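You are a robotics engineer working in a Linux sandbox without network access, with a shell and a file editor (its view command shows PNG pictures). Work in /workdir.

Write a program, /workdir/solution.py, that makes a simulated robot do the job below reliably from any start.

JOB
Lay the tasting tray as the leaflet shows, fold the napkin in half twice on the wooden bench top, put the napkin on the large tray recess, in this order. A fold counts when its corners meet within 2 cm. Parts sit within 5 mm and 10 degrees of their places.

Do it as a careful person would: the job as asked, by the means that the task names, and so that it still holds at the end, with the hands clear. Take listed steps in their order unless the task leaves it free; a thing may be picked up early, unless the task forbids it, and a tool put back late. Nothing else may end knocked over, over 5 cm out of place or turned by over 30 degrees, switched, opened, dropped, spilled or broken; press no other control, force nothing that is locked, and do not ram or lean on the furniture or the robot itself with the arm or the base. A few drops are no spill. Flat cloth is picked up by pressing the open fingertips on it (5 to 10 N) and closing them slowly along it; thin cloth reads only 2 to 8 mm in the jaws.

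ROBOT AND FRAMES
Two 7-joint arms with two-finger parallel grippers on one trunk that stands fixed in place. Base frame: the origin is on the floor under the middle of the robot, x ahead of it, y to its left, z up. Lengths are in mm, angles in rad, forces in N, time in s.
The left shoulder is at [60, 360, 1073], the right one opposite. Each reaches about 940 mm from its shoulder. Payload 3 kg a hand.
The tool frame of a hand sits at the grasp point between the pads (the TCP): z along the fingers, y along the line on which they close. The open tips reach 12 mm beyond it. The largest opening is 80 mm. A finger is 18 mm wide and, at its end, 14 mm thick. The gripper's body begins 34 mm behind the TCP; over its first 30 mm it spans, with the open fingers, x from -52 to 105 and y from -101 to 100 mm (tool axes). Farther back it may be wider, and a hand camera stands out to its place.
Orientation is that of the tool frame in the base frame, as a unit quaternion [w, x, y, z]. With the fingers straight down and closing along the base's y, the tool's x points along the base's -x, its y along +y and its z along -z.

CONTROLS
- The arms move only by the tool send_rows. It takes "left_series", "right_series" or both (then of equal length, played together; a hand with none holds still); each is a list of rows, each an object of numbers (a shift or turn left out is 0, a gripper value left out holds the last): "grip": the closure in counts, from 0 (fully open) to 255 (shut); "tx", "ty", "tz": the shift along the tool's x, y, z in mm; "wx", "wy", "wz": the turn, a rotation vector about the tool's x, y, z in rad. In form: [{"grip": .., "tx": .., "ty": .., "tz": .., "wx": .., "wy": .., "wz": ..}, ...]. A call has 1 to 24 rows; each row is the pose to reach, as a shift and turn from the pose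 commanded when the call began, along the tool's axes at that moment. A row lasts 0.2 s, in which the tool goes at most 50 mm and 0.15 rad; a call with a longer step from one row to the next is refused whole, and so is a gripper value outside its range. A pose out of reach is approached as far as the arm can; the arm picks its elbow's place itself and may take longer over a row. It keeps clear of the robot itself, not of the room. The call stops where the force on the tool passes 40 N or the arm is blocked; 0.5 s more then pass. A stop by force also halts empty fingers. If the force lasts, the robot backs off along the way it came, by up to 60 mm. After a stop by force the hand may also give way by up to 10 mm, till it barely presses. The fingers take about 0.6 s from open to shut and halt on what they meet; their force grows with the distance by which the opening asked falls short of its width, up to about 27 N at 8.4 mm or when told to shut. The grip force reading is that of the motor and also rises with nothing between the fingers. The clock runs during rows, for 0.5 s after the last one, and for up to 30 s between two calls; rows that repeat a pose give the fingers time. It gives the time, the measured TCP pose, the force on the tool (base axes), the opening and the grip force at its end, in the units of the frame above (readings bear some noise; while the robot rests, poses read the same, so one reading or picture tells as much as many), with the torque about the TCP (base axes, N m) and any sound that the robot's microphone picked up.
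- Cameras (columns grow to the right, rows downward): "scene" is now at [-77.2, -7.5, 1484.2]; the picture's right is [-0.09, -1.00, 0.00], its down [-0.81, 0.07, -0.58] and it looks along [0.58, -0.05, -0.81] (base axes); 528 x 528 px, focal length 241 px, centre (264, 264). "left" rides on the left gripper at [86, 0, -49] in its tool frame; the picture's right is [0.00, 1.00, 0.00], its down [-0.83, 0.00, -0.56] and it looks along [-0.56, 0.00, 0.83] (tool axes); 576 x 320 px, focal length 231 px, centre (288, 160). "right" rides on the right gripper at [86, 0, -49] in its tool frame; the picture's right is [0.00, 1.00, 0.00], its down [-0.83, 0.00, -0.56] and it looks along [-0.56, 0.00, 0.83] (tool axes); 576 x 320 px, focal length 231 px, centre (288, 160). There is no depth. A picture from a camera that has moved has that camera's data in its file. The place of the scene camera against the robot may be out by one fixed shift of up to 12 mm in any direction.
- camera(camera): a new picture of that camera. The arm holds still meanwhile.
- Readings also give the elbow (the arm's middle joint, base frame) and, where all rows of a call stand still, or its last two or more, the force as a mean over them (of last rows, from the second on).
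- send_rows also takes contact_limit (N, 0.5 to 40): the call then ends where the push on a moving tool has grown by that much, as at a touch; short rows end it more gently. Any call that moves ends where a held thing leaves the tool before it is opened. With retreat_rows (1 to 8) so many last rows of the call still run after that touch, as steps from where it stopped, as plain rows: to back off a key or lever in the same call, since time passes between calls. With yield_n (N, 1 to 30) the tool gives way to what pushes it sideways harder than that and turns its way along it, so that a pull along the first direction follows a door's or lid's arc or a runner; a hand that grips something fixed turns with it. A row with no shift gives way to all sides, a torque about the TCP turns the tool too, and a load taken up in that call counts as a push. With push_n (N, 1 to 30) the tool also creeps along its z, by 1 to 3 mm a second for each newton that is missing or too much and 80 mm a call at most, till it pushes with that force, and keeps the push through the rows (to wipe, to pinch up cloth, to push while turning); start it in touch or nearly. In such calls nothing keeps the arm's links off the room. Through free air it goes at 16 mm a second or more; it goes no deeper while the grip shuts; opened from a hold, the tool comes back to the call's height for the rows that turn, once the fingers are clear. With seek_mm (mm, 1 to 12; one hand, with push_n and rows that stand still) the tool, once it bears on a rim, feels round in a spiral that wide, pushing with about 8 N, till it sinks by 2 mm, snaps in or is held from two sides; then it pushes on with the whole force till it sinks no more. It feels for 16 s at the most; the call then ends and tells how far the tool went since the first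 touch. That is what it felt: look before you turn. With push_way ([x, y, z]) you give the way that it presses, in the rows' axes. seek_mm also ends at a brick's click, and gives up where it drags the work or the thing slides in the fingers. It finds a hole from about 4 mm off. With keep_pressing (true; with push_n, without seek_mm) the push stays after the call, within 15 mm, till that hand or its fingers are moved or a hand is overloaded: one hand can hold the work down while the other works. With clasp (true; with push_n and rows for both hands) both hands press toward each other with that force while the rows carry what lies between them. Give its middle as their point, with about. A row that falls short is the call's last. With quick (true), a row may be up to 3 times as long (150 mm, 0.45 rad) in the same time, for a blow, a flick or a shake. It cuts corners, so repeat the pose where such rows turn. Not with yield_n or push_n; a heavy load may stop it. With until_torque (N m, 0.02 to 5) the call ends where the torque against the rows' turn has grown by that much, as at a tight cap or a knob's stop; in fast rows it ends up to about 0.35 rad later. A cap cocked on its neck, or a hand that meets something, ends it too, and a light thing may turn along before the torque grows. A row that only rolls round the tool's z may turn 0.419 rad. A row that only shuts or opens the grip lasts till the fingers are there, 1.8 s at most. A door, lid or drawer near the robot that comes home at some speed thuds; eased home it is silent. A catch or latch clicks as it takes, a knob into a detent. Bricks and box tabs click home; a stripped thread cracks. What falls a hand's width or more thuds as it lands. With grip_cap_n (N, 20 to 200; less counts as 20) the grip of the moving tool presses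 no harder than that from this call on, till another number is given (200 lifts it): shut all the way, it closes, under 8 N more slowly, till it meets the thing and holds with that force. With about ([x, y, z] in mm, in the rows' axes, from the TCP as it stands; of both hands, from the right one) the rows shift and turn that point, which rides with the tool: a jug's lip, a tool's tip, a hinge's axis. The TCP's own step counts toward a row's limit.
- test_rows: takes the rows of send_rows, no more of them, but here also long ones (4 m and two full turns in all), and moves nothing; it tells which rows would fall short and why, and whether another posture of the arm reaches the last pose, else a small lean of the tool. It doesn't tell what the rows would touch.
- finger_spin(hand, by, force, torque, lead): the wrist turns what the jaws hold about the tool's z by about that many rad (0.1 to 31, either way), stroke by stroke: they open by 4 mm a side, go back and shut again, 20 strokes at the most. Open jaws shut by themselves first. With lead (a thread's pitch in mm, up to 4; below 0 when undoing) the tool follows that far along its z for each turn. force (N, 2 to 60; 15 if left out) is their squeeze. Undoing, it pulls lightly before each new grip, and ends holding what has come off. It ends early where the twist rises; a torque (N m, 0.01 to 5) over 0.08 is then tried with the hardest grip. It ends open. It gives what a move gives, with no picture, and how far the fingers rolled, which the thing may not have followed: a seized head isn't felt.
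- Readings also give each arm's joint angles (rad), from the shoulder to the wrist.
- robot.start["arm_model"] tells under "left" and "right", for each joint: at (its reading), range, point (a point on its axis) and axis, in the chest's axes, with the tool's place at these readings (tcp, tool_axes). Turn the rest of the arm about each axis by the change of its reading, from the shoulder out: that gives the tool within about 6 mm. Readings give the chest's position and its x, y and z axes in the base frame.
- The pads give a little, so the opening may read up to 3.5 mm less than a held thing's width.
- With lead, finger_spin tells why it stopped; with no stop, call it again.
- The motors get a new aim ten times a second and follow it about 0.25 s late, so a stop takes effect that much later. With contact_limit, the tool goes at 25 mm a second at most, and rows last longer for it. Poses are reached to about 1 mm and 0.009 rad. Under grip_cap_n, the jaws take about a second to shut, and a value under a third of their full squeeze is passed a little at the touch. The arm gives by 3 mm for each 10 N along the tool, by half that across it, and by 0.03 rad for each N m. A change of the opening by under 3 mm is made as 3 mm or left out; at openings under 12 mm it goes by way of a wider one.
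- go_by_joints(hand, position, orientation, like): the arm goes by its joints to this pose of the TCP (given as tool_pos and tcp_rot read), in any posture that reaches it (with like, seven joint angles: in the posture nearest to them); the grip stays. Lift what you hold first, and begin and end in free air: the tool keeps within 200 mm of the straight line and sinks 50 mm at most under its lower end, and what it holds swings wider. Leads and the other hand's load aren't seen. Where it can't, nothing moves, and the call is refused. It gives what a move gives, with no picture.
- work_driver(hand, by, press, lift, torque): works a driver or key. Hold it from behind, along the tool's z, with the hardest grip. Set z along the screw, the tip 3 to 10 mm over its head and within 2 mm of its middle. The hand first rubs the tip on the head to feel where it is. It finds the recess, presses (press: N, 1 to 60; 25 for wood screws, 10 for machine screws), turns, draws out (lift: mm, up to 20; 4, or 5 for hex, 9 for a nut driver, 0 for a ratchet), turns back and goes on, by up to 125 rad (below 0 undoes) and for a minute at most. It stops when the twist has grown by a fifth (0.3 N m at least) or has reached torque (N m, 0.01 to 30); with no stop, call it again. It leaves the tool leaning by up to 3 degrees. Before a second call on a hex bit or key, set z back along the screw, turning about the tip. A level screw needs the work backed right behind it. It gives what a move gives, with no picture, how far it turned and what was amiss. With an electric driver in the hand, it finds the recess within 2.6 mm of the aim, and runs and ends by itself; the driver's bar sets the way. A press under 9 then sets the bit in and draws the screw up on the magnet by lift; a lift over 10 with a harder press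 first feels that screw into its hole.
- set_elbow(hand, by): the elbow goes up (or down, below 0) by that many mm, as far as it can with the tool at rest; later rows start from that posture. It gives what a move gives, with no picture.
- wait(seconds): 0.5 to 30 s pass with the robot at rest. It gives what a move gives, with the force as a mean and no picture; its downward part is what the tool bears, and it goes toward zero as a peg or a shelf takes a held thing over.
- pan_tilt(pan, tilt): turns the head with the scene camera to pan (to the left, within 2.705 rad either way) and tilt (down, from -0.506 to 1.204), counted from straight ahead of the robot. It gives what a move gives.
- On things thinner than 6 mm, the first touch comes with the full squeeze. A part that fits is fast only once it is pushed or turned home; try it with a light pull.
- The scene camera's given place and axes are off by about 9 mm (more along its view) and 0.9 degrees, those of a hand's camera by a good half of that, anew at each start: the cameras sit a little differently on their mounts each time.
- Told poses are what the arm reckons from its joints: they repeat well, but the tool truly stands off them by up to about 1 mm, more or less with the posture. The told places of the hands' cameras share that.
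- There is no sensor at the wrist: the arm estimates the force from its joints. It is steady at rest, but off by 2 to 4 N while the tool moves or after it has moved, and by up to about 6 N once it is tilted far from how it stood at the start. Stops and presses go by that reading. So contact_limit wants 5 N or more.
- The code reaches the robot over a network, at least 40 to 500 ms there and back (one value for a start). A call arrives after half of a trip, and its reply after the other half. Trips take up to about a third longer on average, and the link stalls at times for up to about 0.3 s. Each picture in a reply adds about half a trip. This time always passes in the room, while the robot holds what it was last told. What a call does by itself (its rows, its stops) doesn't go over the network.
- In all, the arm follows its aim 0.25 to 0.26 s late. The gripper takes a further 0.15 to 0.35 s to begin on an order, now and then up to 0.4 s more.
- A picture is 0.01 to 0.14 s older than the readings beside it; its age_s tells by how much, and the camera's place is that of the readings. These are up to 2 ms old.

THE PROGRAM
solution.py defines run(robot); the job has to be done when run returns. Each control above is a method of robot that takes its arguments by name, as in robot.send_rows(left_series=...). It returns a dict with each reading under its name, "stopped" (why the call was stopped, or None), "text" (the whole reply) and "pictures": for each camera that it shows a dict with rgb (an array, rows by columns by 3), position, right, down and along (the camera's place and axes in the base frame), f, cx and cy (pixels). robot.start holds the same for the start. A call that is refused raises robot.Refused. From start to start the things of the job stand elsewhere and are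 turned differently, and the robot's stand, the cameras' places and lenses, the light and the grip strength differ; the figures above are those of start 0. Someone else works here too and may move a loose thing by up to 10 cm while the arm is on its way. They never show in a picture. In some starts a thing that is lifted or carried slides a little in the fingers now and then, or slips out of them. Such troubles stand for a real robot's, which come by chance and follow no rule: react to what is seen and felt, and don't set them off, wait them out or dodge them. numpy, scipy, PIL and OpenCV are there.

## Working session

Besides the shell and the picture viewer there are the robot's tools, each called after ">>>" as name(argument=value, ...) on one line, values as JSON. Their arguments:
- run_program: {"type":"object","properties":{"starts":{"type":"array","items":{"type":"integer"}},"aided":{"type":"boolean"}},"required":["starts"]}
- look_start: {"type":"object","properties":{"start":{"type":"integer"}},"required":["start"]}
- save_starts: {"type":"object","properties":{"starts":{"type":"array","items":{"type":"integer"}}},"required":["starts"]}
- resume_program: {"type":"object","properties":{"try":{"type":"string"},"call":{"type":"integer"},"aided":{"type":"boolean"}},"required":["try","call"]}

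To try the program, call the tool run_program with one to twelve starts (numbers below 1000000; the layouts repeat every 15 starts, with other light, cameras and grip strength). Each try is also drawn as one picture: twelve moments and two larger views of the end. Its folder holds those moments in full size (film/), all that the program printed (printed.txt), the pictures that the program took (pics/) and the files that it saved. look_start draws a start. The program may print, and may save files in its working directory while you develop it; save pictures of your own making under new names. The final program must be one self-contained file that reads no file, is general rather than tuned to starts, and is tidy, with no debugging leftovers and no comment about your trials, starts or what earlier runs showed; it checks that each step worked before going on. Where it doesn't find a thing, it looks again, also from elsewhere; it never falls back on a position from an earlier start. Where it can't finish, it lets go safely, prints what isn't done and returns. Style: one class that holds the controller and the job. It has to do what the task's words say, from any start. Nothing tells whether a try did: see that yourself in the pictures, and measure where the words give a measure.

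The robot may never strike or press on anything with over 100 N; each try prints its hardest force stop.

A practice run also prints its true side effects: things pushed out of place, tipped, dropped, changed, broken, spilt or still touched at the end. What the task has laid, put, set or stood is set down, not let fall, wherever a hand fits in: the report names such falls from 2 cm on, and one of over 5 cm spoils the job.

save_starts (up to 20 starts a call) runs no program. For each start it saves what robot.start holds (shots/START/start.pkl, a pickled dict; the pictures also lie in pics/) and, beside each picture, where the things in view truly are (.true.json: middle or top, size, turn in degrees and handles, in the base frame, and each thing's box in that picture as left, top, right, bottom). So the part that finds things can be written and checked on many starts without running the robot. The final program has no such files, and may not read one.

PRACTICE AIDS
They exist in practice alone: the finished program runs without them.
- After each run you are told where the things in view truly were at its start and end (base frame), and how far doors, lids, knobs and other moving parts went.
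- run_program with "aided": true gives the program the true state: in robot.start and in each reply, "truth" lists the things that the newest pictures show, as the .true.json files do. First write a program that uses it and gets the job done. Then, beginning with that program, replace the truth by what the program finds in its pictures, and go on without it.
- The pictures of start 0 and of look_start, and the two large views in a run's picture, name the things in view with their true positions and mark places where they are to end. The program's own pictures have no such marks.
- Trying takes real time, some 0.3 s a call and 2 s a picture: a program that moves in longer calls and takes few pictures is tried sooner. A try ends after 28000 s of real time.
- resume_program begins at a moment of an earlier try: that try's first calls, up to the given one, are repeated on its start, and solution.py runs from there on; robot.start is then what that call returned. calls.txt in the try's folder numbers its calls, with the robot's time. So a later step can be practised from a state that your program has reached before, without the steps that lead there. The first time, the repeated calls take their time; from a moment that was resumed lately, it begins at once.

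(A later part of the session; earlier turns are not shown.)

```bash
cd /workdir/dev; sed -n 290,550p p7_fold.py; cat e_cloth.py e_q.py e_6.py e_log.py
```

```text
    def strip_flaws(self, outline):
        """How far the two layers of the folded strip are shifted along the crease, how much wider than a half it is
        at its ends, and how far apart the tips of its open corners lie."""
        shape = self.rectangle(outline)
        yaw = self.wrap(shape.yaw - 90, 180)
        along, across = ((outline.points - shape.middle) @ self.turn("z", yaw)[:2, :2]).T
        crease = (along > 0) & (np.abs(across) < 110)
        depth = np.polyval(np.polyfit(across[crease], along[crease], 1), across) - along
        ends = [depth[(side * across > 110) & (depth > 110)] for side in (1, -1)]
        return np.array([np.ptp(across[depth > 110]) - self.SIDE,
                         max(np.percentile(end, 85) if len(end) else np.inf for end in ends) - self.SIDE / 2,
                         max(self.notch(outline, yaw + way) for way in (135, -135))])

    OVERHANG = 22.0
    GRIP_INSIDE = 54.0
    FLIPPED_WRIST = (0.8, 0.5, -0.2, 2.5, -2.5, 1.1, 1.5)
    SWEEP = ((2, 15, 48), (17, 25, 12), (44, 30, -12), (100, 36, -15), (215, 38, -10))

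    def strip_at_brink(self):
        """The strip as it hangs over the bench's front edge, as a lane from that edge along its middle.
        It tells the strip's length on the bench, and how far to the left its open side lies at the edge."""
        view = self.look_at("left", self.over_bench(self.spot(130, -15), 0), 330, 0, -15)
        outline = view and self.napkin_outline(view)
        if not outline:
            raise self.Trouble("the napkin is not in sight")
        inside = outline.points[(outline.points - self.lane.origin) @ self.level(self.lane.yaw) > 8]
        shape = self.rectangle(Record(points=inside, area=outline.area))
        yaw = self.wrap(shape.yaw, 180)
        reach = (shape.middle - self.lane.origin) @ self.level(self.lane.yaw) / np.cos(np.radians(yaw - self.lane.yaw))
        strip = Record(origin=shape.middle - reach * self.level(yaw), yaw=yaw)
        along, across = self.on_lane(outline.points, strip).T
        strip.side = float(np.median(across[(np.abs(along - max(along.min(), 0) - 10) < 10) & (across > across.max() - 40)]))
        strip.length, strip.far_side = self.far_corner(outline, strip)
        end = along[(np.abs(across - strip.side + 25) < 17) & (along < 60)]
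        strip.overhang = max(-float(np.median(end)), 0.0) if len(end) else 0.0
        return strip

    def far_corner(self, outline, strip):
        """Where the open corner at a strip's far end lies on the strip's lane."""
        points = self.on_lane(outline.points[outline.sure], strip)
        tip = points[np.argmax(points.sum(1))]
        near = points[np.linalg.norm(points - tip, axis=1) < 22]
        if len(near) < 30 or tip[0] < 200:
            raise self.Trouble("the napkin's far end is not in sight")
        return np.percentile(near, 85, axis=0)

    def tail_of(self, strip):
        """The length of cloth beyond the bench's edge. The left hand, which is before that edge, sees how far it droops."""
        view = self.shoot("left")
        cells = np.array([[self.over_bench(self.spot(-strip.overhang, strip.side - inside, strip), -depth)
                           for inside in range(10, 41, 3)] for depth in range(32)])
        cloth = (self.sample(self.likeness(view, "napkin"), self.project(view, cells)) > 0.5).mean(1) > 0.5
        droop = np.argmin(np.r_[cloth, False])
        return float(np.clip(np.hypot(strip.overhang, droop) + droop / 5, 10, 34))

    def slide_to_brink(self, outline):
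        """Slides the strip till one end hangs a little over the bench's front edge: not so far that it droops."""
        shape = self.rectangle(outline)
        middle, yaw = shape.middle, self.wrap(shape.yaw - 20, 180) + 20
        if abs(self.wrap(yaw - self.lane.yaw, 180)) > 30:
            goal = self.spot(235, -10)
            self.shove("left", middle, yaw - 90, goal, 0)
            middle = goal
        for _ in range(3):
            self.shove("left", middle - 50 * self.level(yaw), yaw - 90,
                       self.spot(self.SIDE / 2 - self.OVERHANG - 50, -15), self.lane.yaw - yaw)
            strip = self.strip_at_brink()
            if abs(self.SIDE - strip.length - self.OVERHANG) < 4 and abs(strip.yaw - self.lane.yaw) < 4:
                return strip
            middle, yaw = self.spot(strip.length - self.SIDE / 2, 0, strip), strip.yaw
        raise self.Trouble("the napkin could not be slid to the bench's edge")

    def second_fold(self, outline):
        """Takes the overhanging end of the strip by its faces, so that both layers are held, and lays it on the other end.
        Returns how far apart the corners are then seen to lie."""
        strip = self.slide_to_brink(outline)

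        # The wrist comes back from pointing ahead only if the fingers point a little outward of the arm.
        outward = np.clip(28 + self.heading(strip.origin - self.forward("left", self.joints("left"))[2][1, :2]), 0, 18)

        def station(along, height, roll, side=strip.side):
            """The pose with the fingertips there, rolled less if it is out of reach."""
            tips = self.over_bench(self.spot(along, side - self.GRIP_INSIDE, strip), height)
            rots = [self.facing(strip.yaw - 90, 0, roll + extra) @ self.turn("y", outward) for extra in range(0, 31, 6)]
            poses = [(tips - self.TIP * rot[:, 2], rot) for rot in rots]
            return next((pose for pose in poses if roll > 20 or self.posture("left", *pose) is not None), poses[0])

        self.set_gap("left", 80)
        if not (self.jump("left", *station(-70, 110, 70), self.FLIPPED_WRIST) and self.line("left", *station(-55, -6, 75))):
            raise self.Trouble("the left hand did not get to the bench's edge")
        tail = self.tail_of(strip)
        if not self.line("left", *station(5, -6, 75), step=5, contact_limit=8):
            raise self.Trouble("the left hand was stopped at the bench's edge")
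        # The lower finger rises close along the bench's front, so that it gets under all that hangs there.
        self.follow({"left": [(*station(-4 + gap / 7.5, -gap / 14, 75), gap) for gap in (64, 48, 32, 16, 8, 0, 0, 0, 0, 0)]})
        sweep = [station(*values) for values in self.SWEEP]
        if not (self.has_cloth("left") and self.follow({"left": sweep}, step=10) and self.has_cloth("left")):
            raise self.Trouble("the napkin's end did not stay in the fingers")
        outline = self.napkin_outline(self.shoot("left"))
        if not outline:
            raise self.Trouble("the napkin is not in sight")
        far, side = self.far_corner(outline, strip)
        end = far - tail - 5
        self.follow({"left": [station(end - 3, 32, -10, side), station(end, 14, -5, side)]}, step=6)
        self.release("left", gap=20)
        self.flatten_corner("left", self.spot(far, side, strip), strip.yaw + 45, -180)
        outline = self.square_at(self.spot(far - 70, side - 70, strip), "left", 4)
        return max(self.far_corner(outline, strip)[0] - far, self.notch(outline, strip.yaw + 45),
                   2 * (self.rectangle(outline).long - self.SIDE / 2 - 5))

    def flatten_corner(self, hand, tip, way, turn):
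        """Strokes a corner that may stand up outwards, just clear of the cloth, and presses it flat."""
        rot = self.facing(way + turn)
        first, last = (self.over_bench(tip - back * self.level(way), self.TIP) for back in (80, 26))
        self.set_gap(hand, 6)
        self.follow({hand: [(first + 45 * self.UP, rot), (first + 11 * self.UP, rot)]}, step=12)
        self.follow({hand: [(last + 9 * self.UP, rot)]}, step=6)
        self.follow({hand: [(last - 5 * self.UP, rot)]}, step=1.6, contact_limit=8)
        self.rise(hand)

    # ------------------------------------------------------------------ putting the napkin on the tray

    THIN_HOLD = 1.4
    ROUNDS = 26

    def square_at(self, point, hand, height):
        """The folded napkin's outline, seen from close by."""
        self.set_gap(hand, 80)
        view = self.look_at(hand, self.over_bench(point, height), 250, 0, -10, (0, 10, 20, 30))
        outline = view and self.napkin_outline(view, height)
        if not outline:
            raise self.Trouble("the napkin is not in sight")
        self.track_tray(view)
        return outline

    def turn_square(self, outline):
        """Turns the folded napkin so that its last crease faces the tray, and returns its new outline."""
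        square, goal = self.rectangle(outline), self.spot(130, -35)
        self.shove("left", square.middle, -45, goal, 90 - self.wrap(square.yaw, 90))
        return self.square_at(goal, "left", 4)

    def carry_napkin(self, outline):
        """Draws the folded napkin by its last crease into the recess, unless it is there already."""
        square = self.rectangle(outline)
        self.take_turn("right")
        if np.linalg.norm(square.middle - self.seat_of_napkin()) < 30:
            return
        yaw = self.wrap(square.yaw, 90) - 90
        local = (outline.points - square.middle) @ self.turn("z", yaw)[:2, :2]
        crease = local[np.abs(local[:, 1]) < 12, 0].max()
        for depth in (10, 15, 20):
            if self.pinch(36, right=(square.middle + (crease - depth) * self.level(yaw), yaw - np.arange(0, 41, 10))):
                if self.gap("right") > self.THIN_HOLD or depth == 20:
                    break
                self.unpinch("right", 36, 0.0)
        else:
            raise self.Trouble("the pinch at the folded napkin caught nothing")
        self.lift_clear("right", height=42)
        start = self.to_tray(self.pose("right")[0])[1]
        self.lead(8, right=[(self.from_tray((x, y, 0)), height, self.tray[3] + turn) for x, y, height, turn in (
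            (15, 175, 42, -70), (3, 80, 40, -90), (0, 36, 36, -90)) if y < max(start - 20, 40)])
        self.unpinch("right", 36, self.TRAY_BASE)

    def centre_napkin(self):
        """Slides the napkin to the middle of the recess and squares it up there.
        Returns how far apart its corners are seen to lie."""
        for _ in range(5):
            outline = self.square_at(self.seat_of_napkin(), "right", self.TRAY_BASE + 4)
            if not self.is_folded(outline, self.SIDE / 2):
                return np.inf
            square, goal = self.rectangle(outline), self.seat_of_napkin()
            askew = self.wrap(square.yaw - self.tray[3], 90)
            # The crease at the far side stands higher than the open edges, which makes it seem farther off.
            middle = square.middle - 2.5 * self.level(self.tray[3])
            if np.linalg.norm(goal - middle) < 2.4 and abs(askew) < 5:
                return self.notch(outline, self.tray[3] + askew + 135)
            near = -30 * self.level(self.tray[3])
            self.shove("right", middle + self.turn("z", askew)[:2, :2] @ near, self.tray[3] + askew / 2, goal + near, -askew,
                       self.TRAY_BASE)
        raise self.Trouble("the napkin is not in the middle of the recess")

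    def seat_of_napkin(self):
        return self.from_tray((*self.HOLLOWS["napkin"][:2], 0))[:2]

    def is_folded(self, outline, long):
        shape = self.rectangle(outline)
        return -14 < shape.long - long < 22 and -14 < shape.short - self.SIDE / 2 < 18 and shape.fill > 0.85

    def is_neat_strip(self, outline, leeway):
        return self.is_folded(outline, self.SIDE) and (self.strip_flaws(outline) < np.array([12, 3, 13]) * leeway).all()

    def do_napkin(self):
        """Works the napkin on, step by step. Each step begins with a look at what the last one has left."""
        for hand in self.HANDS:
            self.set_gap(hand, 80, grip_cap_n=200)
        self.survey_bench()
        state, turns, setbacks = "heap", 0, 0
        for count in range(self.ROUNDS):
            leeway = 1 + max(count - 6, 0) / 40
            try:
                outline = self.survey_napkin(160 if count else 215)
                if state in ("square", "turned") and self.is_folded(outline, self.SIDE / 2):
                    if state == "square":
                        outline, state = self.turn_square(outline), "turned"
                    self.carry_napkin(outline)
                    if self.centre_napkin() < 20 * leeway:
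                        return
                    state = "heap"
                elif state == "strip" and self.is_neat_strip(outline, leeway):
                    state = "square" if self.second_fold(outline) < 17 * leeway else "heap"
                elif state == "smooth" and (holds := self.middle_holds(outline, leeway)):
                    self.first_fold(holds)
                    state = "strip"
                elif state != "heap" and turns < 5 and (holds := self.hem_holds(outline)):
                    self.turn_over(holds)
                    state, turns = "smooth", turns + 1
                elif aim := self.rim_hold(outline):
                    state, turns = "heap", 0
                    self.spread_napkin(aim)
                    state = "spread"
                else:
                    state = "heap"
                    self.fetch_napkin(outline)
                setbacks = 0
            except self.Trouble as trouble:
                self.note(trouble)
                self.put_napkin_down()
                setbacks += 1
                state = state if setbacks < 2 else "heap"
        raise self.Trouble("the napkin could not be folded")

    # ------------------------------------------------------------------ the job

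    def note(self, trouble):
        print(f"Trying again, as {trouble}.")

    def hands_clear(self):
        """Sets down whatever is still held and takes both hands away from the bench."""
        if self.lane is not None:
            self.put_napkin_down()
        for hand in self.HANDS:
            if self.lane is None and self.tray is not None:
                self.let_go(hand)
            self.park(hand)

    def work(self):
        steps = ["lay the tray", "fold the napkin and put it in the large recess"]
        try:
            self.lay_tray(self.calibrate())
            steps.pop(0)
            self.do_napkin()
            steps.pop(0)
        except (self.Trouble, self.robot.Refused) as trouble:
            print(f"Not done, as {trouble}: {'; '.join(steps)}.")
        self.hands_clear()


class Cl(Dev):
    show_napkin = False
    def note(self, t): self.log('NOTE', t)
    def own(self):
        nap = [t for t in getattr(self, 'last_truth', []) if t['name'] == 'napkin']
        return np.array(nap[0]['own_corners'], float) if nap else None
    def held_corner(self, hand):
        C = self.own()
        if C is None: return ''
        d = np.linalg.norm(C - self.pose(hand)[0], axis=1); k = np.argsort(d)
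        return 'c%d@%.0f' % (k[0], d[k[0]]) + (' c%d@%.0f' % (k[1], d[k[1]]) if d[k[1]] < 70 else '')
    def snap(self, tag):
        if 'truth' not in self.robot.start and not getattr(self, 'aided', False): return
        o = self.robot.camera(camera='scene')
        self.more = getattr(self, 'more', {}); self.scenes = getattr(self, 'scenes', [])
        self.scenes.append((tag, self.state['clock'], o['pictures']['scene'], o.get('truth', [])))
        if any(t['name'] == 'napkin' for t in o.get('truth', [])): self.last_truth = o['truth']
        self.extra = self.scenes
        self.log('SNAP', tag, self.corner_list())
    def pinch(self, *a, **aims):
        ok = super().pinch(*a, **aims)
        for hand in aims:
            self.shoot(hand)
        self.log('pinch', *['%s y%.0f p%.0f gap %.1f %s;' % (h[0], self.yaw_of(h), np.degrees(np.arcsin(-self.pose(h)[1][2, 0])), self.gap(h), self.held_corner(h)) for h in aims])
        return ok
    def touch_down(self, poses):
        super().touch_down(poses)
        self.log('touch', [(round(self.pose(h)[0][2] - p[2], 1), self.state[h + '_force'][2]) for h, (p, R) in poses.items()])
    def farthest_corner(self, o, way):
        c = super().farthest_corner(o, way); C = self.own()
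        t = '' if C is None else 'c%d@%.0f' % (np.argmin(np.linalg.norm(C[:, :2] - c.tip, axis=1)), np.linalg.norm(C[:, :2] - c.tip, axis=1).min())
        self.log('corner', c.tip.round(), '%.0f open %.0f blunt %.0f' % (self.heading(c.inward), c.opening, c.blunt), c.sure, c.clean, t); return c
    def hanging_shape(self):
        S = super().hanging_shape(); C = self.own(); p = S[S[:, 2] < S[:, 2].min() + 4].mean(0); top = self.pose('left')[0]
        self.log('hangs', (p - top).round(), '' if C is None else (C[np.argsort(C[:, 2])[:2]] - p).round().tolist()); return S
    def catch_tip(self):
        super().catch_tip(); self.shoot('right')
        self.log('caught', self.gap('right'), 'y%.0f' % self.yaw_of('right'), self.held_corner('right'))
    def stretch(self, most):
        a = self.span(); s = super().stretch(most); self.log('stretch %.0f -> %.0f of %.0f' % (a, s, most)); return s
    def survey_bench(self):
        super().survey_bench(); self.log('lane', self.lane.origin, '%.1f' % self.lane.yaw); self.more = dict(getattr(self, 'more', {}), lane=self.lane)
    def call(self, control, **a):
        if 'contact_limit' in a and self.lane is not None:
            ok = TastingJob.call(self, control, **a)
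            if not ok and 'passed its limit' in self.state['stopped']: self.log('  STOP 40', self.state['stopped'][:60])
            return ok
        q = self.joints(a['hand']) if control == 'set_elbow' else None
        ok = super().call(control, **a)
        if q is not None: self.log('elbow', a['hand'][0], q[:3], self.joints(a['hand'])[:3])
        if control == 'wait' and self.lane is not None: self.snap('hang')
        return ok
    def corner_list(self, lane=None):
        C = self.own()
        if C is None: return ''
        return ' '.join('%d,%d,%d' % tuple(c) for c in np.c_[self.on_lane(C[:, :2], lane), C[:, 2] - 740].round().astype(int))
    def pairs(self, n):
        C = self.own()
        return '' if C is None else np.sort(np.linalg.norm(C[:, None] - C, axis=-1)[np.triu_indices(4, 1)])[:n].round().astype(int)
    def is_folded(self, o, long):
        r = self.rectangle(o); ok = super().is_folded(o, long)
        self.log('MARK folded', int(long), ok, '%.0fx%.0f fill %.2f' % (r.long, r.short, r.fill), self.pairs(2 if long > 200 else 6), self.corner_list()); return ok
    def final(self):
        self.take_turn('left'); self.set_gap('left', 80)
        v = self.look_at('left', self.from_tray((0, 102, 0)), 330, 0, 0, (0, 10, 20, 30))
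        t = [t for t in v.truth if t['name'] == 'napkin']
        if t: self.log('MARK final', (self.to_tray(t[0]['centre']) - [0, 102.3, 0]).round(), self.pairs(6))
    def middle_holds(self, o):
        m = super().middle_holds(o)
        self.log('MARK middles', m and self.on_lane(np.array(m[0])).round().astype(int).tolist(), self.corner_list()); return m
    def hem_holds(self, o):
        m = super().hem_holds(o)
        self.log('MARK hem', m and self.on_lane(np.array(m[0])).round().astype(int).tolist(), self.corner_list()); return m
    def spread_napkin(self, o):
        self.log('MARK spread'); super().spread_napkin(o)
    redo = 0
    def is_neat_strip(self, o, leeway):
        ok = super().is_neat_strip(o, leeway)
        if self.rectangle(o).short < 185: self.log('MARK flaws', self.strip_flaws(o), ok)
        self.redo -= 1
        return ok and self.redo < 0
    def draw_tail(self, hand):
        self.log('STEP draw_tail', hand); super().draw_tail(hand)
    def second_fold(self, *a):
        self.log('STEP second_fold'); super().second_fold(*a); self.snap('f2'); self.log('MARK f2 done', self.corner_list(self.strip))
    def flatten_corner(self, *a):
        self.snap('f2'); self.log('MARK f2 released', self.pairs(6), self.corner_list(self.strip)); super().flatten_corner(*a)
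    def strip_at_brink(self):
        s = self.strip = super().strip_at_brink(); self.log('MARK strip', '%.1f len %.0f over %.0f sides %.0f %.0f' % (s.yaw, s.length, s.overhang, s.side, s.far_side), self.corner_list(s)); return s
    def far_corner(self, o, s):
        n = super().far_corner(o, s)
        if self.has_cloth('left'): self.log('MARK far', n, 'gap', self.gap('left'), self.corner_list(s))
        return n
    def carry_napkin(self, *a):
        self.log('STEP carry_napkin'); return super().carry_napkin(*a)
    def square_at(self, *a):
        o = super().square_at(*a); r = self.rectangle(o)
        self.log('MARK square', (self.to_tray(np.r_[r.middle, 0])[:2] - [0, 102.3]).round(), '%.0f %.0fx%.0f' % (self.wrap(r.yaw - self.tray[3], 90), r.long, r.short), self.pairs(6)); return o
    def see_corner(self, near):
        c = super().see_corner(near); C = self.own()
        if C is not None:
            k = np.argsort(np.linalg.norm(C[:, :2] - c.tip, axis=1))[:2]; F = self.turn('z', self.heading(c.inward))[:2, :2]
            self.log('MARK tips', self.on_lane(c.tip).round(), 'open %.0f' % c.opening, *['c%d %s z%.0f' % (i, ((C[i, :2] - c.tip) @ F).round().astype(int), C[i, 2] - 740) for i in k])
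        return c


def run(robot):
    j = Cl(robot)
    try:
        for view in j.calibrate():
            j.note_parts(view)
        for slot in j.CAKES + ("card",):
            if slot not in j.loose: j.search_for(slot)
        for slot in j.CAKES + ("card",):
            if j.to_tray(j.loose[slot].place)[1] > 150: j.lay(slot)
        j.log('LAID')
        j.redo = 1; j.ROUNDS = 8
        j.do_napkin()
        j.final()
    except Exception:
        j.log(traceback.format_exc())
    try: j.hands_clear()
    except Exception: j.log(traceback.format_exc())
    j.dump()


def run(robot):
    j = Cl(robot)
    try:
        j.lay_tray(j.calibrate())
    except Exception:
        j.log(traceback.format_exc())
    try:
        j.log('LAID')
        j.RIDGE_GAP = (44.0, 30.0)[int(j.tray[0]) % 2]; j.ROUNDS = 5
        j.log('MARK ridge gap', j.RIDGE_GAP)
        j.do_napkin()
        j.final()
    except Exception:
        j.log(traceback.format_exc())
    j.dump()


import pickle, traceback, time, os
np.set_printoptions(precision=1, suppress=True, linewidth=170)
class Dev(TastingJob):
    out = None
    def log(self, *a):
        if Dev.out is None: Dev.out = open('log.txt', 'w')
        print('%.0f' % self.state['clock'], *a, file=Dev.out, flush=True)
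    def shoot(self, hand):
        o = self.robot.camera(camera=hand)
        v = self.as_view(hand, o['pictures'][hand], self.pose(hand), self.gap(hand))
        v.truth = o.get('truth', [])
        self.last_truth = v.truth
        self.shots = getattr(self, 'shots', [])
        import inspect
        tag = '/'.join(f.function for f in inspect.stack()[1:5] if f.function not in ('look_at', 'wrapped', 'run', '<listcomp>', '<module>', '_run_code', '_run_module_as_main'))
        v.index = len(self.shots)
        self.shots.append(dict(hand=hand, pic=o['pictures'][hand], tool=v.tool, gap=v.gap, truth=v.truth, tag=tag, clock=self.state['clock'],
                               tray=None if self.tray is None else self.tray.copy(), other=self.pose('left' if hand == 'right' else 'right')))
        nap = [t for t in v.truth if t['name'] == 'napkin']
        if nap and getattr(self, 'show_napkin', False): self.log('   shot', v.index, hand, tag, np.array(nap[0]['own_corners']).astype(int).tolist(), nap[0]['lies_open'])
        return v
    def call(self, control, **a):
        ok = super().call(control, **a)
        if not ok: self.log('  STOP', self.state['stopped'][:70].replace('the force on the tool','F').replace('stopped in ','').replace('changed by as much as','chg'), 'z', [(round(float(self.pose(h)[0][2]),1), self.state[h+'_force']) for h in self.HANDS if h+'_series' in a])
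        extra = [x for x in self.state['text'].split('\n') if not x.startswith(('left', 'right', 'chest', 'head', 'clock', 'stopped'))]
        extra = [x for x in extra if x.strip() and 'stops so far' not in x and 'picture' not in x]
        if extra: self.log('  TEXT', str(extra)[:160])
        return ok
    def truth_of(self, part):
        key = {'cake': 'petit', 'fork': 'fork', 'card': 'card'}[part.kind]
        c = part.place + (27 * part.rot[:, 0] if part.kind == 'fork' else -4.4 * part.rot[:, 2] if part.kind == 'card' else 0)
        T = [t for t in self.last_truth if key in t['name']]
        if not T: return ''
        t = min(T, key=lambda t: np.linalg.norm(t['centre'] - c))
        return 'err %s yaw %.0f tilt %s/%.0f' % (c - t['centre'], self.wrap(self.heading(part.rot[:, 0]) - t['yaw'] - 90, 90), t['tilt'], np.degrees(np.arccos(min(1, part.rot[2, 2]))))
    def inspect(self, slot):
        p = super().inspect(slot); self.log('inspect', slot, p.place, '%.2f' % p.support, self.truth_of(p)); return p
    def search_for(self, slot):
        self.log('search', slot); super().search_for(slot)
    def pick(self, slot, hand, plan):
        ok = super().pick(slot, hand, plan)
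        self.log('pick', slot, hand, ok, 'cost %.1f' % plan.cost, plan.hold[0], 'pitch %.0f' % np.degrees(np.arcsin(plan.hold[1][2, 0])), 'lean', plan.lean, 'gap', self.gap(hand), self.state[hand + '_grasp_force']); return ok
    def put_down(self, slot, hand, plan, relay):
        h = plan.hold[0].copy()
        try: r = super().put_down(slot, hand, plan, relay)
        except self.Trouble as e: self.log('TROUBLE', e); raise
        if np.abs(h - plan.hold[0]).max() > 1: self.log('  HOLD changed', slot, h, plan.hold[0])
        return r
    def route(self, slot, hand, hold, place, rot):
        t = time.process_time(); w = super().route(slot, hand, hold, place, rot)
        top = max(p[2] for p, _ in w) - self.bench - hold[0][2] - self.STANCE[self.loose[slot].kind]
        self.log('  route', slot, len(w), 'top %.0f' % top, 'HIGH' if top > 45 else '', 'cpu %.1f' % (time.process_time() - t)); return w
    def carry(self, slot, hand, hold, place, rot):
        try: super().carry(slot, hand, hold, place, rot)
        finally:
            if 'truth' in self.robot.start:
                self.shoot(hand); self.log('  carried', slot, self.gap(hand), self.truth_of(self.held_part(hand, self.loose[slot], hold)))
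    def set_gap(self, hand, gap, rows=1, **k):
        if gap == 14 and self.lane is None and 'truth' in self.robot.start:
            self.shoot(hand); t=[t for t in self.last_truth if 'card' in t['name']]
            if t: self.log('  card before release', self.to_tray(t[0]['centre']), t[0]['tilt'], self.to_tray(self.pose(hand)[0]))
        return super().set_gap(hand, gap, rows, **k)
    def follow(self, paths, **k):
        ok = super().follow(paths, **k)
        if not ok and not self.state['stopped']: self.log('  SHORT', {h: (self.pose(h)[0], p[-1][0], self.joints(h)) for h, p in paths.items()})
        return ok
    def measure_seated(self, slot, views):
        part, ok = super().measure_seated(slot, views)
        self.log('seated', slot, ok, part.place - self.seat(slot).place, '%.2f' % part.support, self.truth_of(part)); return part, ok
    def dump(self):
        pickle.dump(dict(shots=getattr(self, 'shots', []), mount=self.mount, tray=self.tray, wood=self.wood, laid=self.laid, extra=getattr(self, 'extra', None), model=self.model, more=getattr(self, 'more', {})), open('dump.pkl', 'wb'))
```

```bash
cd /workdir/dev; cat p2_vision.py p4_parts.py
```

```text
    # ------------------------------------------------------------------ pictures

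    def as_view(self, hand, picture, tool, gap):
        """A hand camera's picture with all that is needed to measure in it."""
        rgb = np.asarray(picture["rgb"], np.float32)[..., :3]
        view = Record(hand=hand, rgb=rgb, smooth=cv2.GaussianBlur(rgb, (0, 0), 0.7), tool=tool, gap=gap,
                      place=np.array(picture["position"], float), f=float(picture["f"]),
                      axes=Rotation.from_matrix(np.array([picture[k] for k in ("right", "down", "along")]).T).as_matrix(),
                      centre=np.array([picture["cx"], picture["cy"]], float) - 0.5)
        view.clear = self.clear_of_fingers(view)
        return view

    def shoot(self, hand):
        picture = self.robot.camera(camera=hand)["pictures"][hand]
        return self.as_view(hand, picture, self.pose(hand), self.gap(hand))

    def camera_pose(self, view, mount=None):
        """Where the camera truly is: its told pose corrected by the measured error of its mount."""
        mount = self.mount[view.hand] if mount is None else mount
        return view.place + view.axes @ mount[:3], view.axes @ cv2.Rodrigues(np.radians(mount[3:]))[0]

    def project(self, view, points, mount=None):
        place, axes = self.camera_pose(view, mount)
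        local = (np.asarray(points, float) - place) @ axes
        return view.centre + view.f * local[..., :2] / np.maximum(local[..., 2:], 1.0)

    def rays(self, view, pixels):
        place, axes = self.camera_pose(view)
        flat = (np.asarray(pixels, float) - view.centre) / view.f
        return place, self.unit(np.concatenate([flat, np.ones_like(flat[..., :1])], -1) @ axes.T)

    def on_level(self, view, pixels, height):
        """The points at this height that the pixels show."""
        place, ways = self.rays(view, pixels)
        return place + ways * (height - place[2]) / np.minimum(ways[..., 2:], -1e-3)

    @staticmethod
    def sample(image, pixels):
        """The image's values at fractional pixels; zero outside it."""
        flat = np.asarray(pixels, np.float32).reshape(-1, 2)
        width = 1024
        padded = np.zeros((-(-len(flat) // width) * width, 2), np.float32)
        padded[:len(flat)] = np.clip(flat, -1e4, 1e4)
        values = cv2.remap(image.astype(np.float32, copy=False), padded.reshape(-1, width, 2), None, cv2.INTER_LINEAR)
        return values.reshape(len(padded), -1)[:len(flat)].reshape(np.shape(pixels)[:-1] + image.shape[2:])

    def clear_of_fingers(self, view):
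        """A mask of the pixels that the hand's own fingers do not cover."""
        mask = np.ones(view.rgb.shape[:2], np.uint8)
        place, rot = view.tool
        slack = 1.5 if self.mount[view.hand].any() else 9.0
        for side in (-1, 1):
            corners = [(x * (half + slack), side * (view.gap / 2 + y), z)
                       for z, half, inner, outer in ((self.TIP + slack, 9, 0, 14), (-10, 9, 0, 17), (-34, 11, 0, 28))
                       for x in (-1, 1) for y in (inner - slack, outer + slack)]
            pixels = self.project(view, place + np.array(corners) @ rot.T)
            cv2.fillConvexPoly(mask, cv2.convexHull(np.round(pixels).astype(np.int32)), 0)
        mask[:2], mask[-2:], mask[:, :2], mask[:, -2:] = 0, 0, 0, 0
        return mask.astype(np.float32)

    def look_at(self, hand, target, distance, yaw=0.0, pitch=0.0, nearby=(0,)):
        """A picture of a point from a distance, from the first of the nearby pitches within reach, or None."""
        for extra in nearby:
            rot = self.facing(yaw, pitch + extra)
            place = np.asarray(target, float) - rot @ (self.CAMERA_IN_TOOL + distance * np.array([-0.56, 0.0, 0.83]))
            if self.travel(hand, place, rot):
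                return self.shoot(hand)
        return None

    @staticmethod
    def grid(low, high, cell, height):
        """Level points in rows along x and columns along y."""
        xs, ys = np.arange(low[0], high[0], cell), np.arange(low[1], high[1], cell)
        return np.stack(np.broadcast_arrays(xs[:, None], ys[None, :], height), -1).astype(float)

    def edge_offsets(self, view, pixels, normals, reach, image, sign):
        """How far along each normal the image has its steepest step, and how steep that is.
        sign 1 wants it brighter along the normal, -1 darker and 0 takes any change of colour."""
        steps = np.arange(-reach - 1, reach + 1.25, 0.5)
        along = np.array([-1.0, 0.0, 1.0])[:, None, None, None] * normals[:, None, ::-1] * [1, -1]
        line = pixels[:, None] + steps[:, None] * normals[:, None]
        profile = self.sample(image, line + along).mean(0)
        slope = profile[:, 2:] - profile[:, :-2]
        slope = sign * slope if sign else np.linalg.norm(slope, axis=-1)
        best = np.argmax(slope * (1 - 0.3 * (steps[1:-1] / (reach + 1)) ** 2), 1)
        inner = np.clip(best, 1, slope.shape[1] - 2)
        before, peak, after = (slope[np.arange(len(best)), inner + k] for k in (-1, 0, 1))
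        shift = np.clip(0.5 * (before - after) / np.minimum(before - 2 * peak + after, -1e-6), -1, 1)
        seen = (self.sample(view.clear, line).min(1) > 0.99) & (best == inner)
        return steps[1:-1][inner] + 0.5 * shift, np.where(seen, peak, 0.0)

    def image_normals(self, view, points, tangents, outward):
        """The pixels of points on edges, and the edges' normals in the picture, on the outward side."""
        pixels = self.project(view, points)
        normals = self.unit(self.project(view, points + tangents) - pixels)[:, ::-1] * [1, -1]
        side = np.sum(normals * (self.project(view, points + outward) - pixels), 1)
        return pixels, normals * np.where(side < 0, -1, 1)[:, None]

    # ------------------------------------------------------------------ colours

    @staticmethod
    def chroma(rgb):
        logs = np.log(rgb + 4.0)
        return np.stack([logs[..., 0] - logs[..., 1], logs[..., 2] - logs[..., 1]], -1)

    def bench_samples(self, view):
        """Colours of the bench around the tray, most of which are bare wood."""
        points = self.grid((-230, -220), (170, 580), 6, -self.TRAY_BASE).reshape(-1, 3)
        pixels = self.project(view, self.from_tray(points[(np.abs(points[:, :2]) > self.TRAY_HALF + 8).any(1)]))
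        return self.sample(view.smooth, pixels)[self.sample(view.clear, pixels) > 0.99]

    def learn_wood(self, view):
        """Takes the bench's wood as the reference that cancels this camera's colour cast."""
        tints = self.chroma(self.bench_samples(view))
        tints = tints[tints[:, 0] - tints[:, 1] > 0.25]
        tint = np.median(tints, 0)
        for _ in range(5):
            tint = tints[np.linalg.norm(tints - tint, axis=1) < 0.08].mean(0)
        self.wood[view.hand] = tint

    def tones(self, view):
        """Three images that are zero on lit wood: rosy (against green), cool (against warm) and light."""
        if not hasattr(view, "tones"):
            tint = self.chroma(view.smooth) - self.wood[view.hand]
            rosy, cool = tint @ [0.85, 0.5], tint @ [-0.5, 0.85]
            light = np.log(view.smooth[..., 1] + 4.0)
            woody = (np.abs(rosy) < 0.035) & (np.abs(cool) < 0.08)
            light -= np.percentile(light[woody] if woody.sum() > 2000 else light, 60)
            view.tones = np.stack([rosy, cool, light], -1).astype(np.float32)
        return view.tones

    def likeness(self, view, name):
        """An image that is one where the colour is that of the named thing, and zero where it is not."""
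        rosy, cool, light = np.moveaxis(self.tones(view), -1, 0)

        def ramp(values, none, full):
            return np.clip((values - none) / (full - none), 0, 1)

        if name in ("lemon", "pistachio"):
            yellow = np.maximum(ramp(rosy - 0.3 * cool, -0.27, -0.21), ramp(view.smooth[..., 0], 245, 252))
            return ramp(rosy, -0.07, -0.16) * ramp(cool, 0.24, 0.14) * (yellow if name == "lemon" else 1 - yellow)
        if name == "raspberry":
            return ramp(rosy, 0.1, 0.21) * ramp(cool, 0.45, 0.35) * ramp(cool - 0.15 * light, -0.02, 0.08)
        if name == "chocolate":
            return ramp(light, -0.05, -0.4) * ramp(rosy, 0.01, 0.05) * ramp(rosy, 0.22, 0.17) * ramp(cool, 0.36, 0.28)
        if name == "card":
            return ramp(cool, 0.02, 0.16) * ramp(cool, 0.4, 0.3) * ramp(np.abs(rosy), 0.12, 0.07)
        if name == "napkin":
            return (ramp(cool, 0.18, 0.3) * ramp(rosy, -0.04, -0.08) * ramp(rosy + 0.1 * cool, -0.3, -0.22)
                    * ramp(view.smooth[..., 0], 235, 215))
        return ramp(cool, 0.12, 0.38) * ramp(light, -0.05, -0.45) * ramp(rosy, -0.1, -0.06)

    # ------------------------------------------------------------------ finding the parts

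    # Half sizes and edge radius of what is fitted: a whole cake, a fork's handle, the card's paper.
    SHAPES = {"cake": ((21.0, 21.0, 17.0), 4.0), "fork": ((38.0, 5.8, 6.0), 2.0), "card": ((0.6, 44.0, 29.3), 0.3)}
    # The height of that shape's middle above what the part stands on.
    STANCE = {"cake": 17.0, "fork": 6.0, "card": 37.7}
    CAKES = ("lemon", "raspberry", "pistachio", "chocolate")

    def new_part(self, name, place, yaw):
        kind = "cake" if name in self.CAKES else name
        return Record(name=name, kind=kind, place=np.array(place, float), rot=self.turn("z", yaw), support=0.0)

    def hull_points(self, kind):
        half, radius = self.SHAPES[kind]
        ways = self.unit([w for w in itertools.product((0, 1), repeat=3) if any(w)])
        return np.concatenate([(np.array(half) - radius + radius * ways) * signs
                               for signs in itertools.product((-1, 1), repeat=3)])

    def outline(self, view, part):
        """Points along a part's outline in the picture (part frame), their pixels and outward normals."""
        corners = self.hull_points(part.kind)
        pixels = self.project(view, part.place + corners @ part.rot.T)
        order = cv2.convexHull(pixels.astype(np.float32), returnPoints=False).ravel()
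        points, normals = [], []
        for a, b in zip(order, np.roll(order, -1)):
            count = min(int(np.linalg.norm(pixels[b] - pixels[a]) / 3), 14)
            normal = self.unit(pixels[b] - pixels[a])[::-1] * [1, -1]
            for t in (np.arange(count) + 0.5) / max(count, 1):
                points.append(corners[a] + t * (corners[b] - corners[a]))
                normals.append(normal * np.sign(normal @ (pixels[a] - pixels.mean(0))))
        points = np.array(points).reshape(-1, 3)
        return points, self.project(view, part.place + points @ part.rot.T), np.array(normals).reshape(-1, 2)

    def pearls(self, view, part):
        """The pixel of the ring of sugar pearls on a cake's top, or None."""
        patch = self.grid((-15, -15), (15.1, 15.1), 0.75, self.SHAPES["cake"][0][2] + 0.8)
        inside = np.linalg.norm(patch[..., :2], axis=-1) < 15
        pixels = self.project(view, part.place + patch[inside] @ part.rot.T)
        white = np.log(self.sample(view.smooth[..., 2], pixels) + 10)
        white -= np.median(white)
        peak = np.percentile(white, 97)
        if peak < 0.07 or self.sample(view.clear, pixels).mean() < 0.8:
            return None
        weights = np.clip(white / peak - 0.3, 0, 0.4)
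        middle = weights @ patch[inside] / weights.sum()
        spread = np.sqrt(weights @ np.sum((patch[inside] - middle) ** 2, 1) / weights.sum())
        return self.project(view, part.place + part.rot @ middle) if 4 < spread < 8 else None

    def fit_part(self, part, views, slack, reaches=(5, 3, 2), frame=None):
        """A part with its pose fitted to its outline in the pictures. slack gives how far it may well be
        shifted along, and turned about, the axes of frame. Its support is the share of the outline seen."""
        frame = np.eye(3) if frame is None else frame
        fitted = Record(**vars(part))
        values = np.zeros(6)
        top = np.array([0, 0, self.SHAPES["cake"][0][2] + 0.8])

        def posed(values):
            return part.place + frame @ values[:3], cv2.Rodrigues(frame @ np.radians(values[3:]))[0] @ part.rot

        for index, reach in enumerate(reaches):
            edges, marks, total = [], [], 0
            for view in views:
                points, pixels, normals = self.outline(view, fitted)
                if len(points) == 0:
                    continue
                scale = max(1.0, view.f / np.linalg.norm(fitted.place - view.place) / 1.3)
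                span = np.ceil(reach * scale) if index < len(reaches) - 1 else reach
                likeness = self.likeness(view, part.name)
                offsets, slopes = self.edge_offsets(view, pixels, normals, span, likeness, -1)
                good = slopes > 0.08
                if part.name == "chocolate":
                    good &= ~self.shows_tray_wood(view, pixels + 3 * normals)
                if index == len(reaches) - 1:
                    offsets, slopes = self.edge_offsets(view, pixels, normals, span, np.sqrt(view.smooth), 0)
                    good = (slopes > 0.25) & (self.sample(likeness, pixels - 3.5 * normals) > 0.25)
                total += np.sum(self.sample(view.clear, pixels + (span + 1) * normals) > 0.99)
                edges.append((view, points[good], (pixels + offsets[:, None] * normals)[good], normals[good]))
                ring = self.pearls(view, fitted) if part.kind == "cake" else None
                if ring is not None:
                    marks.append((view, ring))

            def misses(values):
                place, rot = posed(values)
                return np.concatenate([np.zeros(0)] + [
                    np.sum((self.project(view, place + points @ rot.T) - found) * normals, 1)
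                    for view, points, found, normals in edges])

            def residuals(values):
                place, rot = posed(values)
                rings = [np.tile(self.project(view, place + rot @ top) - ring, 20 if part.name == "chocolate" else 6)
                         for view, ring in marks]
                return np.concatenate([misses(values), *rings, np.tile(0.7 * values / slack, 4)])

            values = least_squares(residuals, values, loss="cauchy", f_scale=reach / 2.5, max_nfev=25).x
            fitted.place, fitted.rot = posed(values)
            fitted.support = float(np.sum(np.abs(misses(values)) < 1.3) / max(total, 15))
            fitted.pearls = len(marks)
        return fitted

    def onto_tray(self, view, place):
        """A place reckoned for a part on the bench, put right along the line of sight if it is on the tray."""
        raised = self.on_level(view, self.project(view, place), place[2] + self.TRAY_BASE)
        return raised if (np.abs(self.to_tray(raised)[:2]) < self.TRAY_HALF).all() else place

    def bench_window(self, cell, height, near=None, reach=150):
        """Level points over the part of the bench where things may be, or around a point."""
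        low, high = self.tray[:2] + [-320, -330], self.tray[:2] + [130, 640]
        if near is not None:
            low, high = np.maximum(low, near[:2] - reach), np.minimum(high, near[:2] + reach)
        return self.grid(low, high, cell, height)

    @staticmethod
    def ring_mean(image, inner, outer):
        offsets = np.arange(-int(outer), int(outer) + 1)
        distance = np.hypot(offsets[:, None], offsets[None, :])
        kernel = ((distance >= inner) & (distance <= outer)).astype(np.float32)
        return cv2.filter2D(image, -1, kernel / kernel.sum(), borderType=cv2.BORDER_CONSTANT)

    def shows_tray_wood(self, view, pixels):
        """Whether the pixels look onto the tray's dark wood, which is as brown as the chocolate cake."""
        local = self.to_tray(self.on_level(view, pixels, self.tray[2]))[..., :2]
        recess = np.array(self.HOLLOWS["napkin"])
        return (np.abs(local) < self.TRAY_HALF + 7).all(-1) & ~(np.abs(local - recess[:2]) < recess[2:] - 7).all(-1)

    def find_cake(self, view, name, near=None):
        """The named cake in a picture, or None."""
        cell, half = 1.5, self.STANCE["cake"]
        points = self.bench_window(cell, self.bench + 2 * half + 4, near)
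        pixels = self.project(view, points)
        seen = self.sample(view.clear, pixels)
        like = self.sample(self.likeness(view, name), pixels) * seen
        guesses = []
        if name == "chocolate":
            white = np.log(self.sample(view.smooth[..., 2], pixels) + 10)
            rim = self.ring_mean(white, 10.5 / cell, 16.5 / cell)
            rough = np.sqrt(np.abs(self.ring_mean(white ** 2, 10.5 / cell, 16.5 / cell) - rim ** 2))
            dots = (self.ring_mean(white, 0, 8 / cell) - rim - 2 * rough) * self.ring_mean(like, 10.5 / cell, 16 / cell)
            peak = np.unravel_index(np.argmax(dots), dots.shape)
            if dots[peak] > 0.1:
                guesses += [(points[peak], yaw) for yaw in (0, 30, 60)]
            seen = seen * ~self.shows_tray_wood(view, pixels)
        body = self.ring_mean(like * seen, 0, 19 / cell) - self.ring_mean(like * seen, 48 / cell, 54 / cell)
        peak = np.unravel_index(np.argmax(body), body.shape)
        if body[peak] > 0.35:
            window = tuple(slice(max(k - 55, 0), k + 56) for k in peak)
            evidence = ((like - 0.4) * seen)[window].astype(np.float32)
            best = (-np.inf,)
            for yaw in range(0, 90, 10):
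                corners = points[peak] - half * self.UP + self.hull_points("cake") @ self.turn("z", yaw).T
                shadow = (self.on_level(view, self.project(view, corners), points[peak][2]) - points[peak]) / cell
                kernel = np.zeros((81, 81), np.float32)
                cv2.fillConvexPoly(kernel, cv2.convexHull(np.round(shadow[:, 1::-1] + 40).astype(np.int32)), 1.0)
                scores = cv2.filter2D(evidence, -1, kernel, borderType=cv2.BORDER_CONSTANT)
                spot = np.unravel_index(np.argmax(scores), scores.shape)
                best = max(best, (scores[spot], points[window][spot], yaw), key=lambda entry: entry[0])
            guesses.append(best[1:])
        fits = [self.fit_part(self.new_part(name, top - half * self.UP, yaw), [view], np.array([8, 8, 4, 5, 5, 20]))
                for top, yaw in guesses]
        fits = [fit for fit in fits if fit.support > 0.55 or (fit.pearls and fit.support > 0.15)]
        return max(fits, key=lambda fit: fit.support + 0.3 * fit.pearls, default=None)

    def find_forks(self, view):
        """All forks in a picture; a fork's x runs toward its tines."""
        points = self.bench_window(1.0, self.bench + 9)
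        like = self.sample(self.likeness(view, "fork") * view.clear, self.project(view, points))
        blobs = cv2.morphologyEx((like > 0.45).astype(np.uint8), cv2.MORPH_OPEN, np.ones((6, 6), np.uint8))
        labels, count = ndimage.label(blobs)
        forks = []
        for label in range(1, count + 1):
            cells = points[labels == label]
            if not 450 < len(cells) < 2000:
                continue
            middle = cells.mean(0)
            way = np.linalg.svd(cells - middle, full_matrices=False)[2][0]
            reach = (cells - middle) @ way
            if not 62 < np.ptp(reach) < 98:
                continue
            fork = self.new_part("fork", self.onto_tray(view, np.r_[middle[:2], self.bench + 6]), self.heading(way))
            fork = self.fit_part(fork, [view], np.array([10, 10, 2, 0.5, 0.5, 15]))

            def metal(sign):
                neck = np.array([(sign * x, y, -2) for y in (0, -11, 11) for x in range(42, 68, 2)], float)
                cool = self.sample(self.tones(view)[..., 1], self.project(view, fork.place + neck @ fork.rot.T))
                light = self.sample(self.tones(view)[..., 2], self.project(view, fork.place + neck @ fork.rot.T))
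                both = np.stack([cool, 0.4 * light], -1).reshape(3, -1, 2)
                return np.linalg.norm(both[0] - both[1:], axis=-1).min(0).mean()

            ahead, behind = metal(1), metal(-1)
            if behind > ahead:
                fork.rot = fork.rot @ self.turn("z", 180)
            fork.sure = max(ahead, behind) > 1.6 * min(ahead, behind) + 0.02
            if fork.support > 0.5:
                forks.append(fork)
        return forks

    def find_card(self, view, near, reach=110):
        """The standing card in a picture taken from in front of it, or None; its x runs away from the reader."""
        cell = 2.0
        across, up = np.meshgrid(np.arange(-52, 52.1, cell), np.arange(-36, 36.1, cell))
        pattern = np.zeros(across.shape + (3,), np.float32)
        pattern[(np.abs(across) < 44) & (np.abs(up) < 29.3)] = (-0.01, 0.17, 0.15)
        pattern[(np.abs(across) < 44) & (up <= -29.3)] = (0.0, -0.08, -0.3)
        for y, z, tone in ((37, 3, (-0.15, -0.1, 0.05)), (-5, 3, (0.24, 0.14, -0.25)),
                           (37, -12, (-0.2, 0.06, -0.05)), (-5, -12, (0.08, -0.02, -0.9))):
            pattern[(np.abs(across - y) < 4.1) & (np.abs(up - z) < 4.1)] = tone
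        pattern = cv2.GaussianBlur(pattern, (0, 0), 0.7)
        tones = self.tones(view) * view.clear[..., None]
        window = self.bench_window(4.0, self.bench + self.STANCE["card"], near, reach)
        middle, (deep, wide) = window.mean((0, 1)), np.ptp(window[..., :2], axis=(0, 1)) / 2
        strip = np.stack(np.broadcast_arrays(0.0, np.arange(-wide - 52, wide + 52, cell)[None, :], up[:, :1]), -1)
        best = (0.0, None, None)
        for yaw in range(-48, 49, 12):
            rot = self.turn("z", yaw)
            extent = abs(deep * rot[0, 0]) + abs(wide * rot[1, 0])
            for depth in np.arange(-extent, extent, 5.0):
                points = middle + (strip + [depth, 0, 0]) @ rot.T
                if (points[0, 0] - view.place) @ rot[:, 0] < 40:
                    continue
                seen = self.sample(tones, self.project(view, points))
                scores = sum(weight * cv2.matchTemplate(np.ascontiguousarray(seen[..., k]),
                                                        np.ascontiguousarray(pattern[..., k]), cv2.TM_CCOEFF_NORMED)[0]
                             for k, weight in enumerate((0.45, 0.3, 0.25)))
                column = int(np.argmax(scores))
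                if scores[column] > best[0]:
                    best = (scores[column], points[len(up) // 2, column + across.shape[1] // 2], yaw)
        if best[0] < 0.4:
            return None
        card = self.new_part("card", self.onto_tray(view, best[1]), best[2])
        card = self.fit_part(card, [view], np.array([8, 8, 0.5, 0.3, 0.3, 15]))
        card.match = float(best[0])
        return card if card.support > 0.35 else None
```

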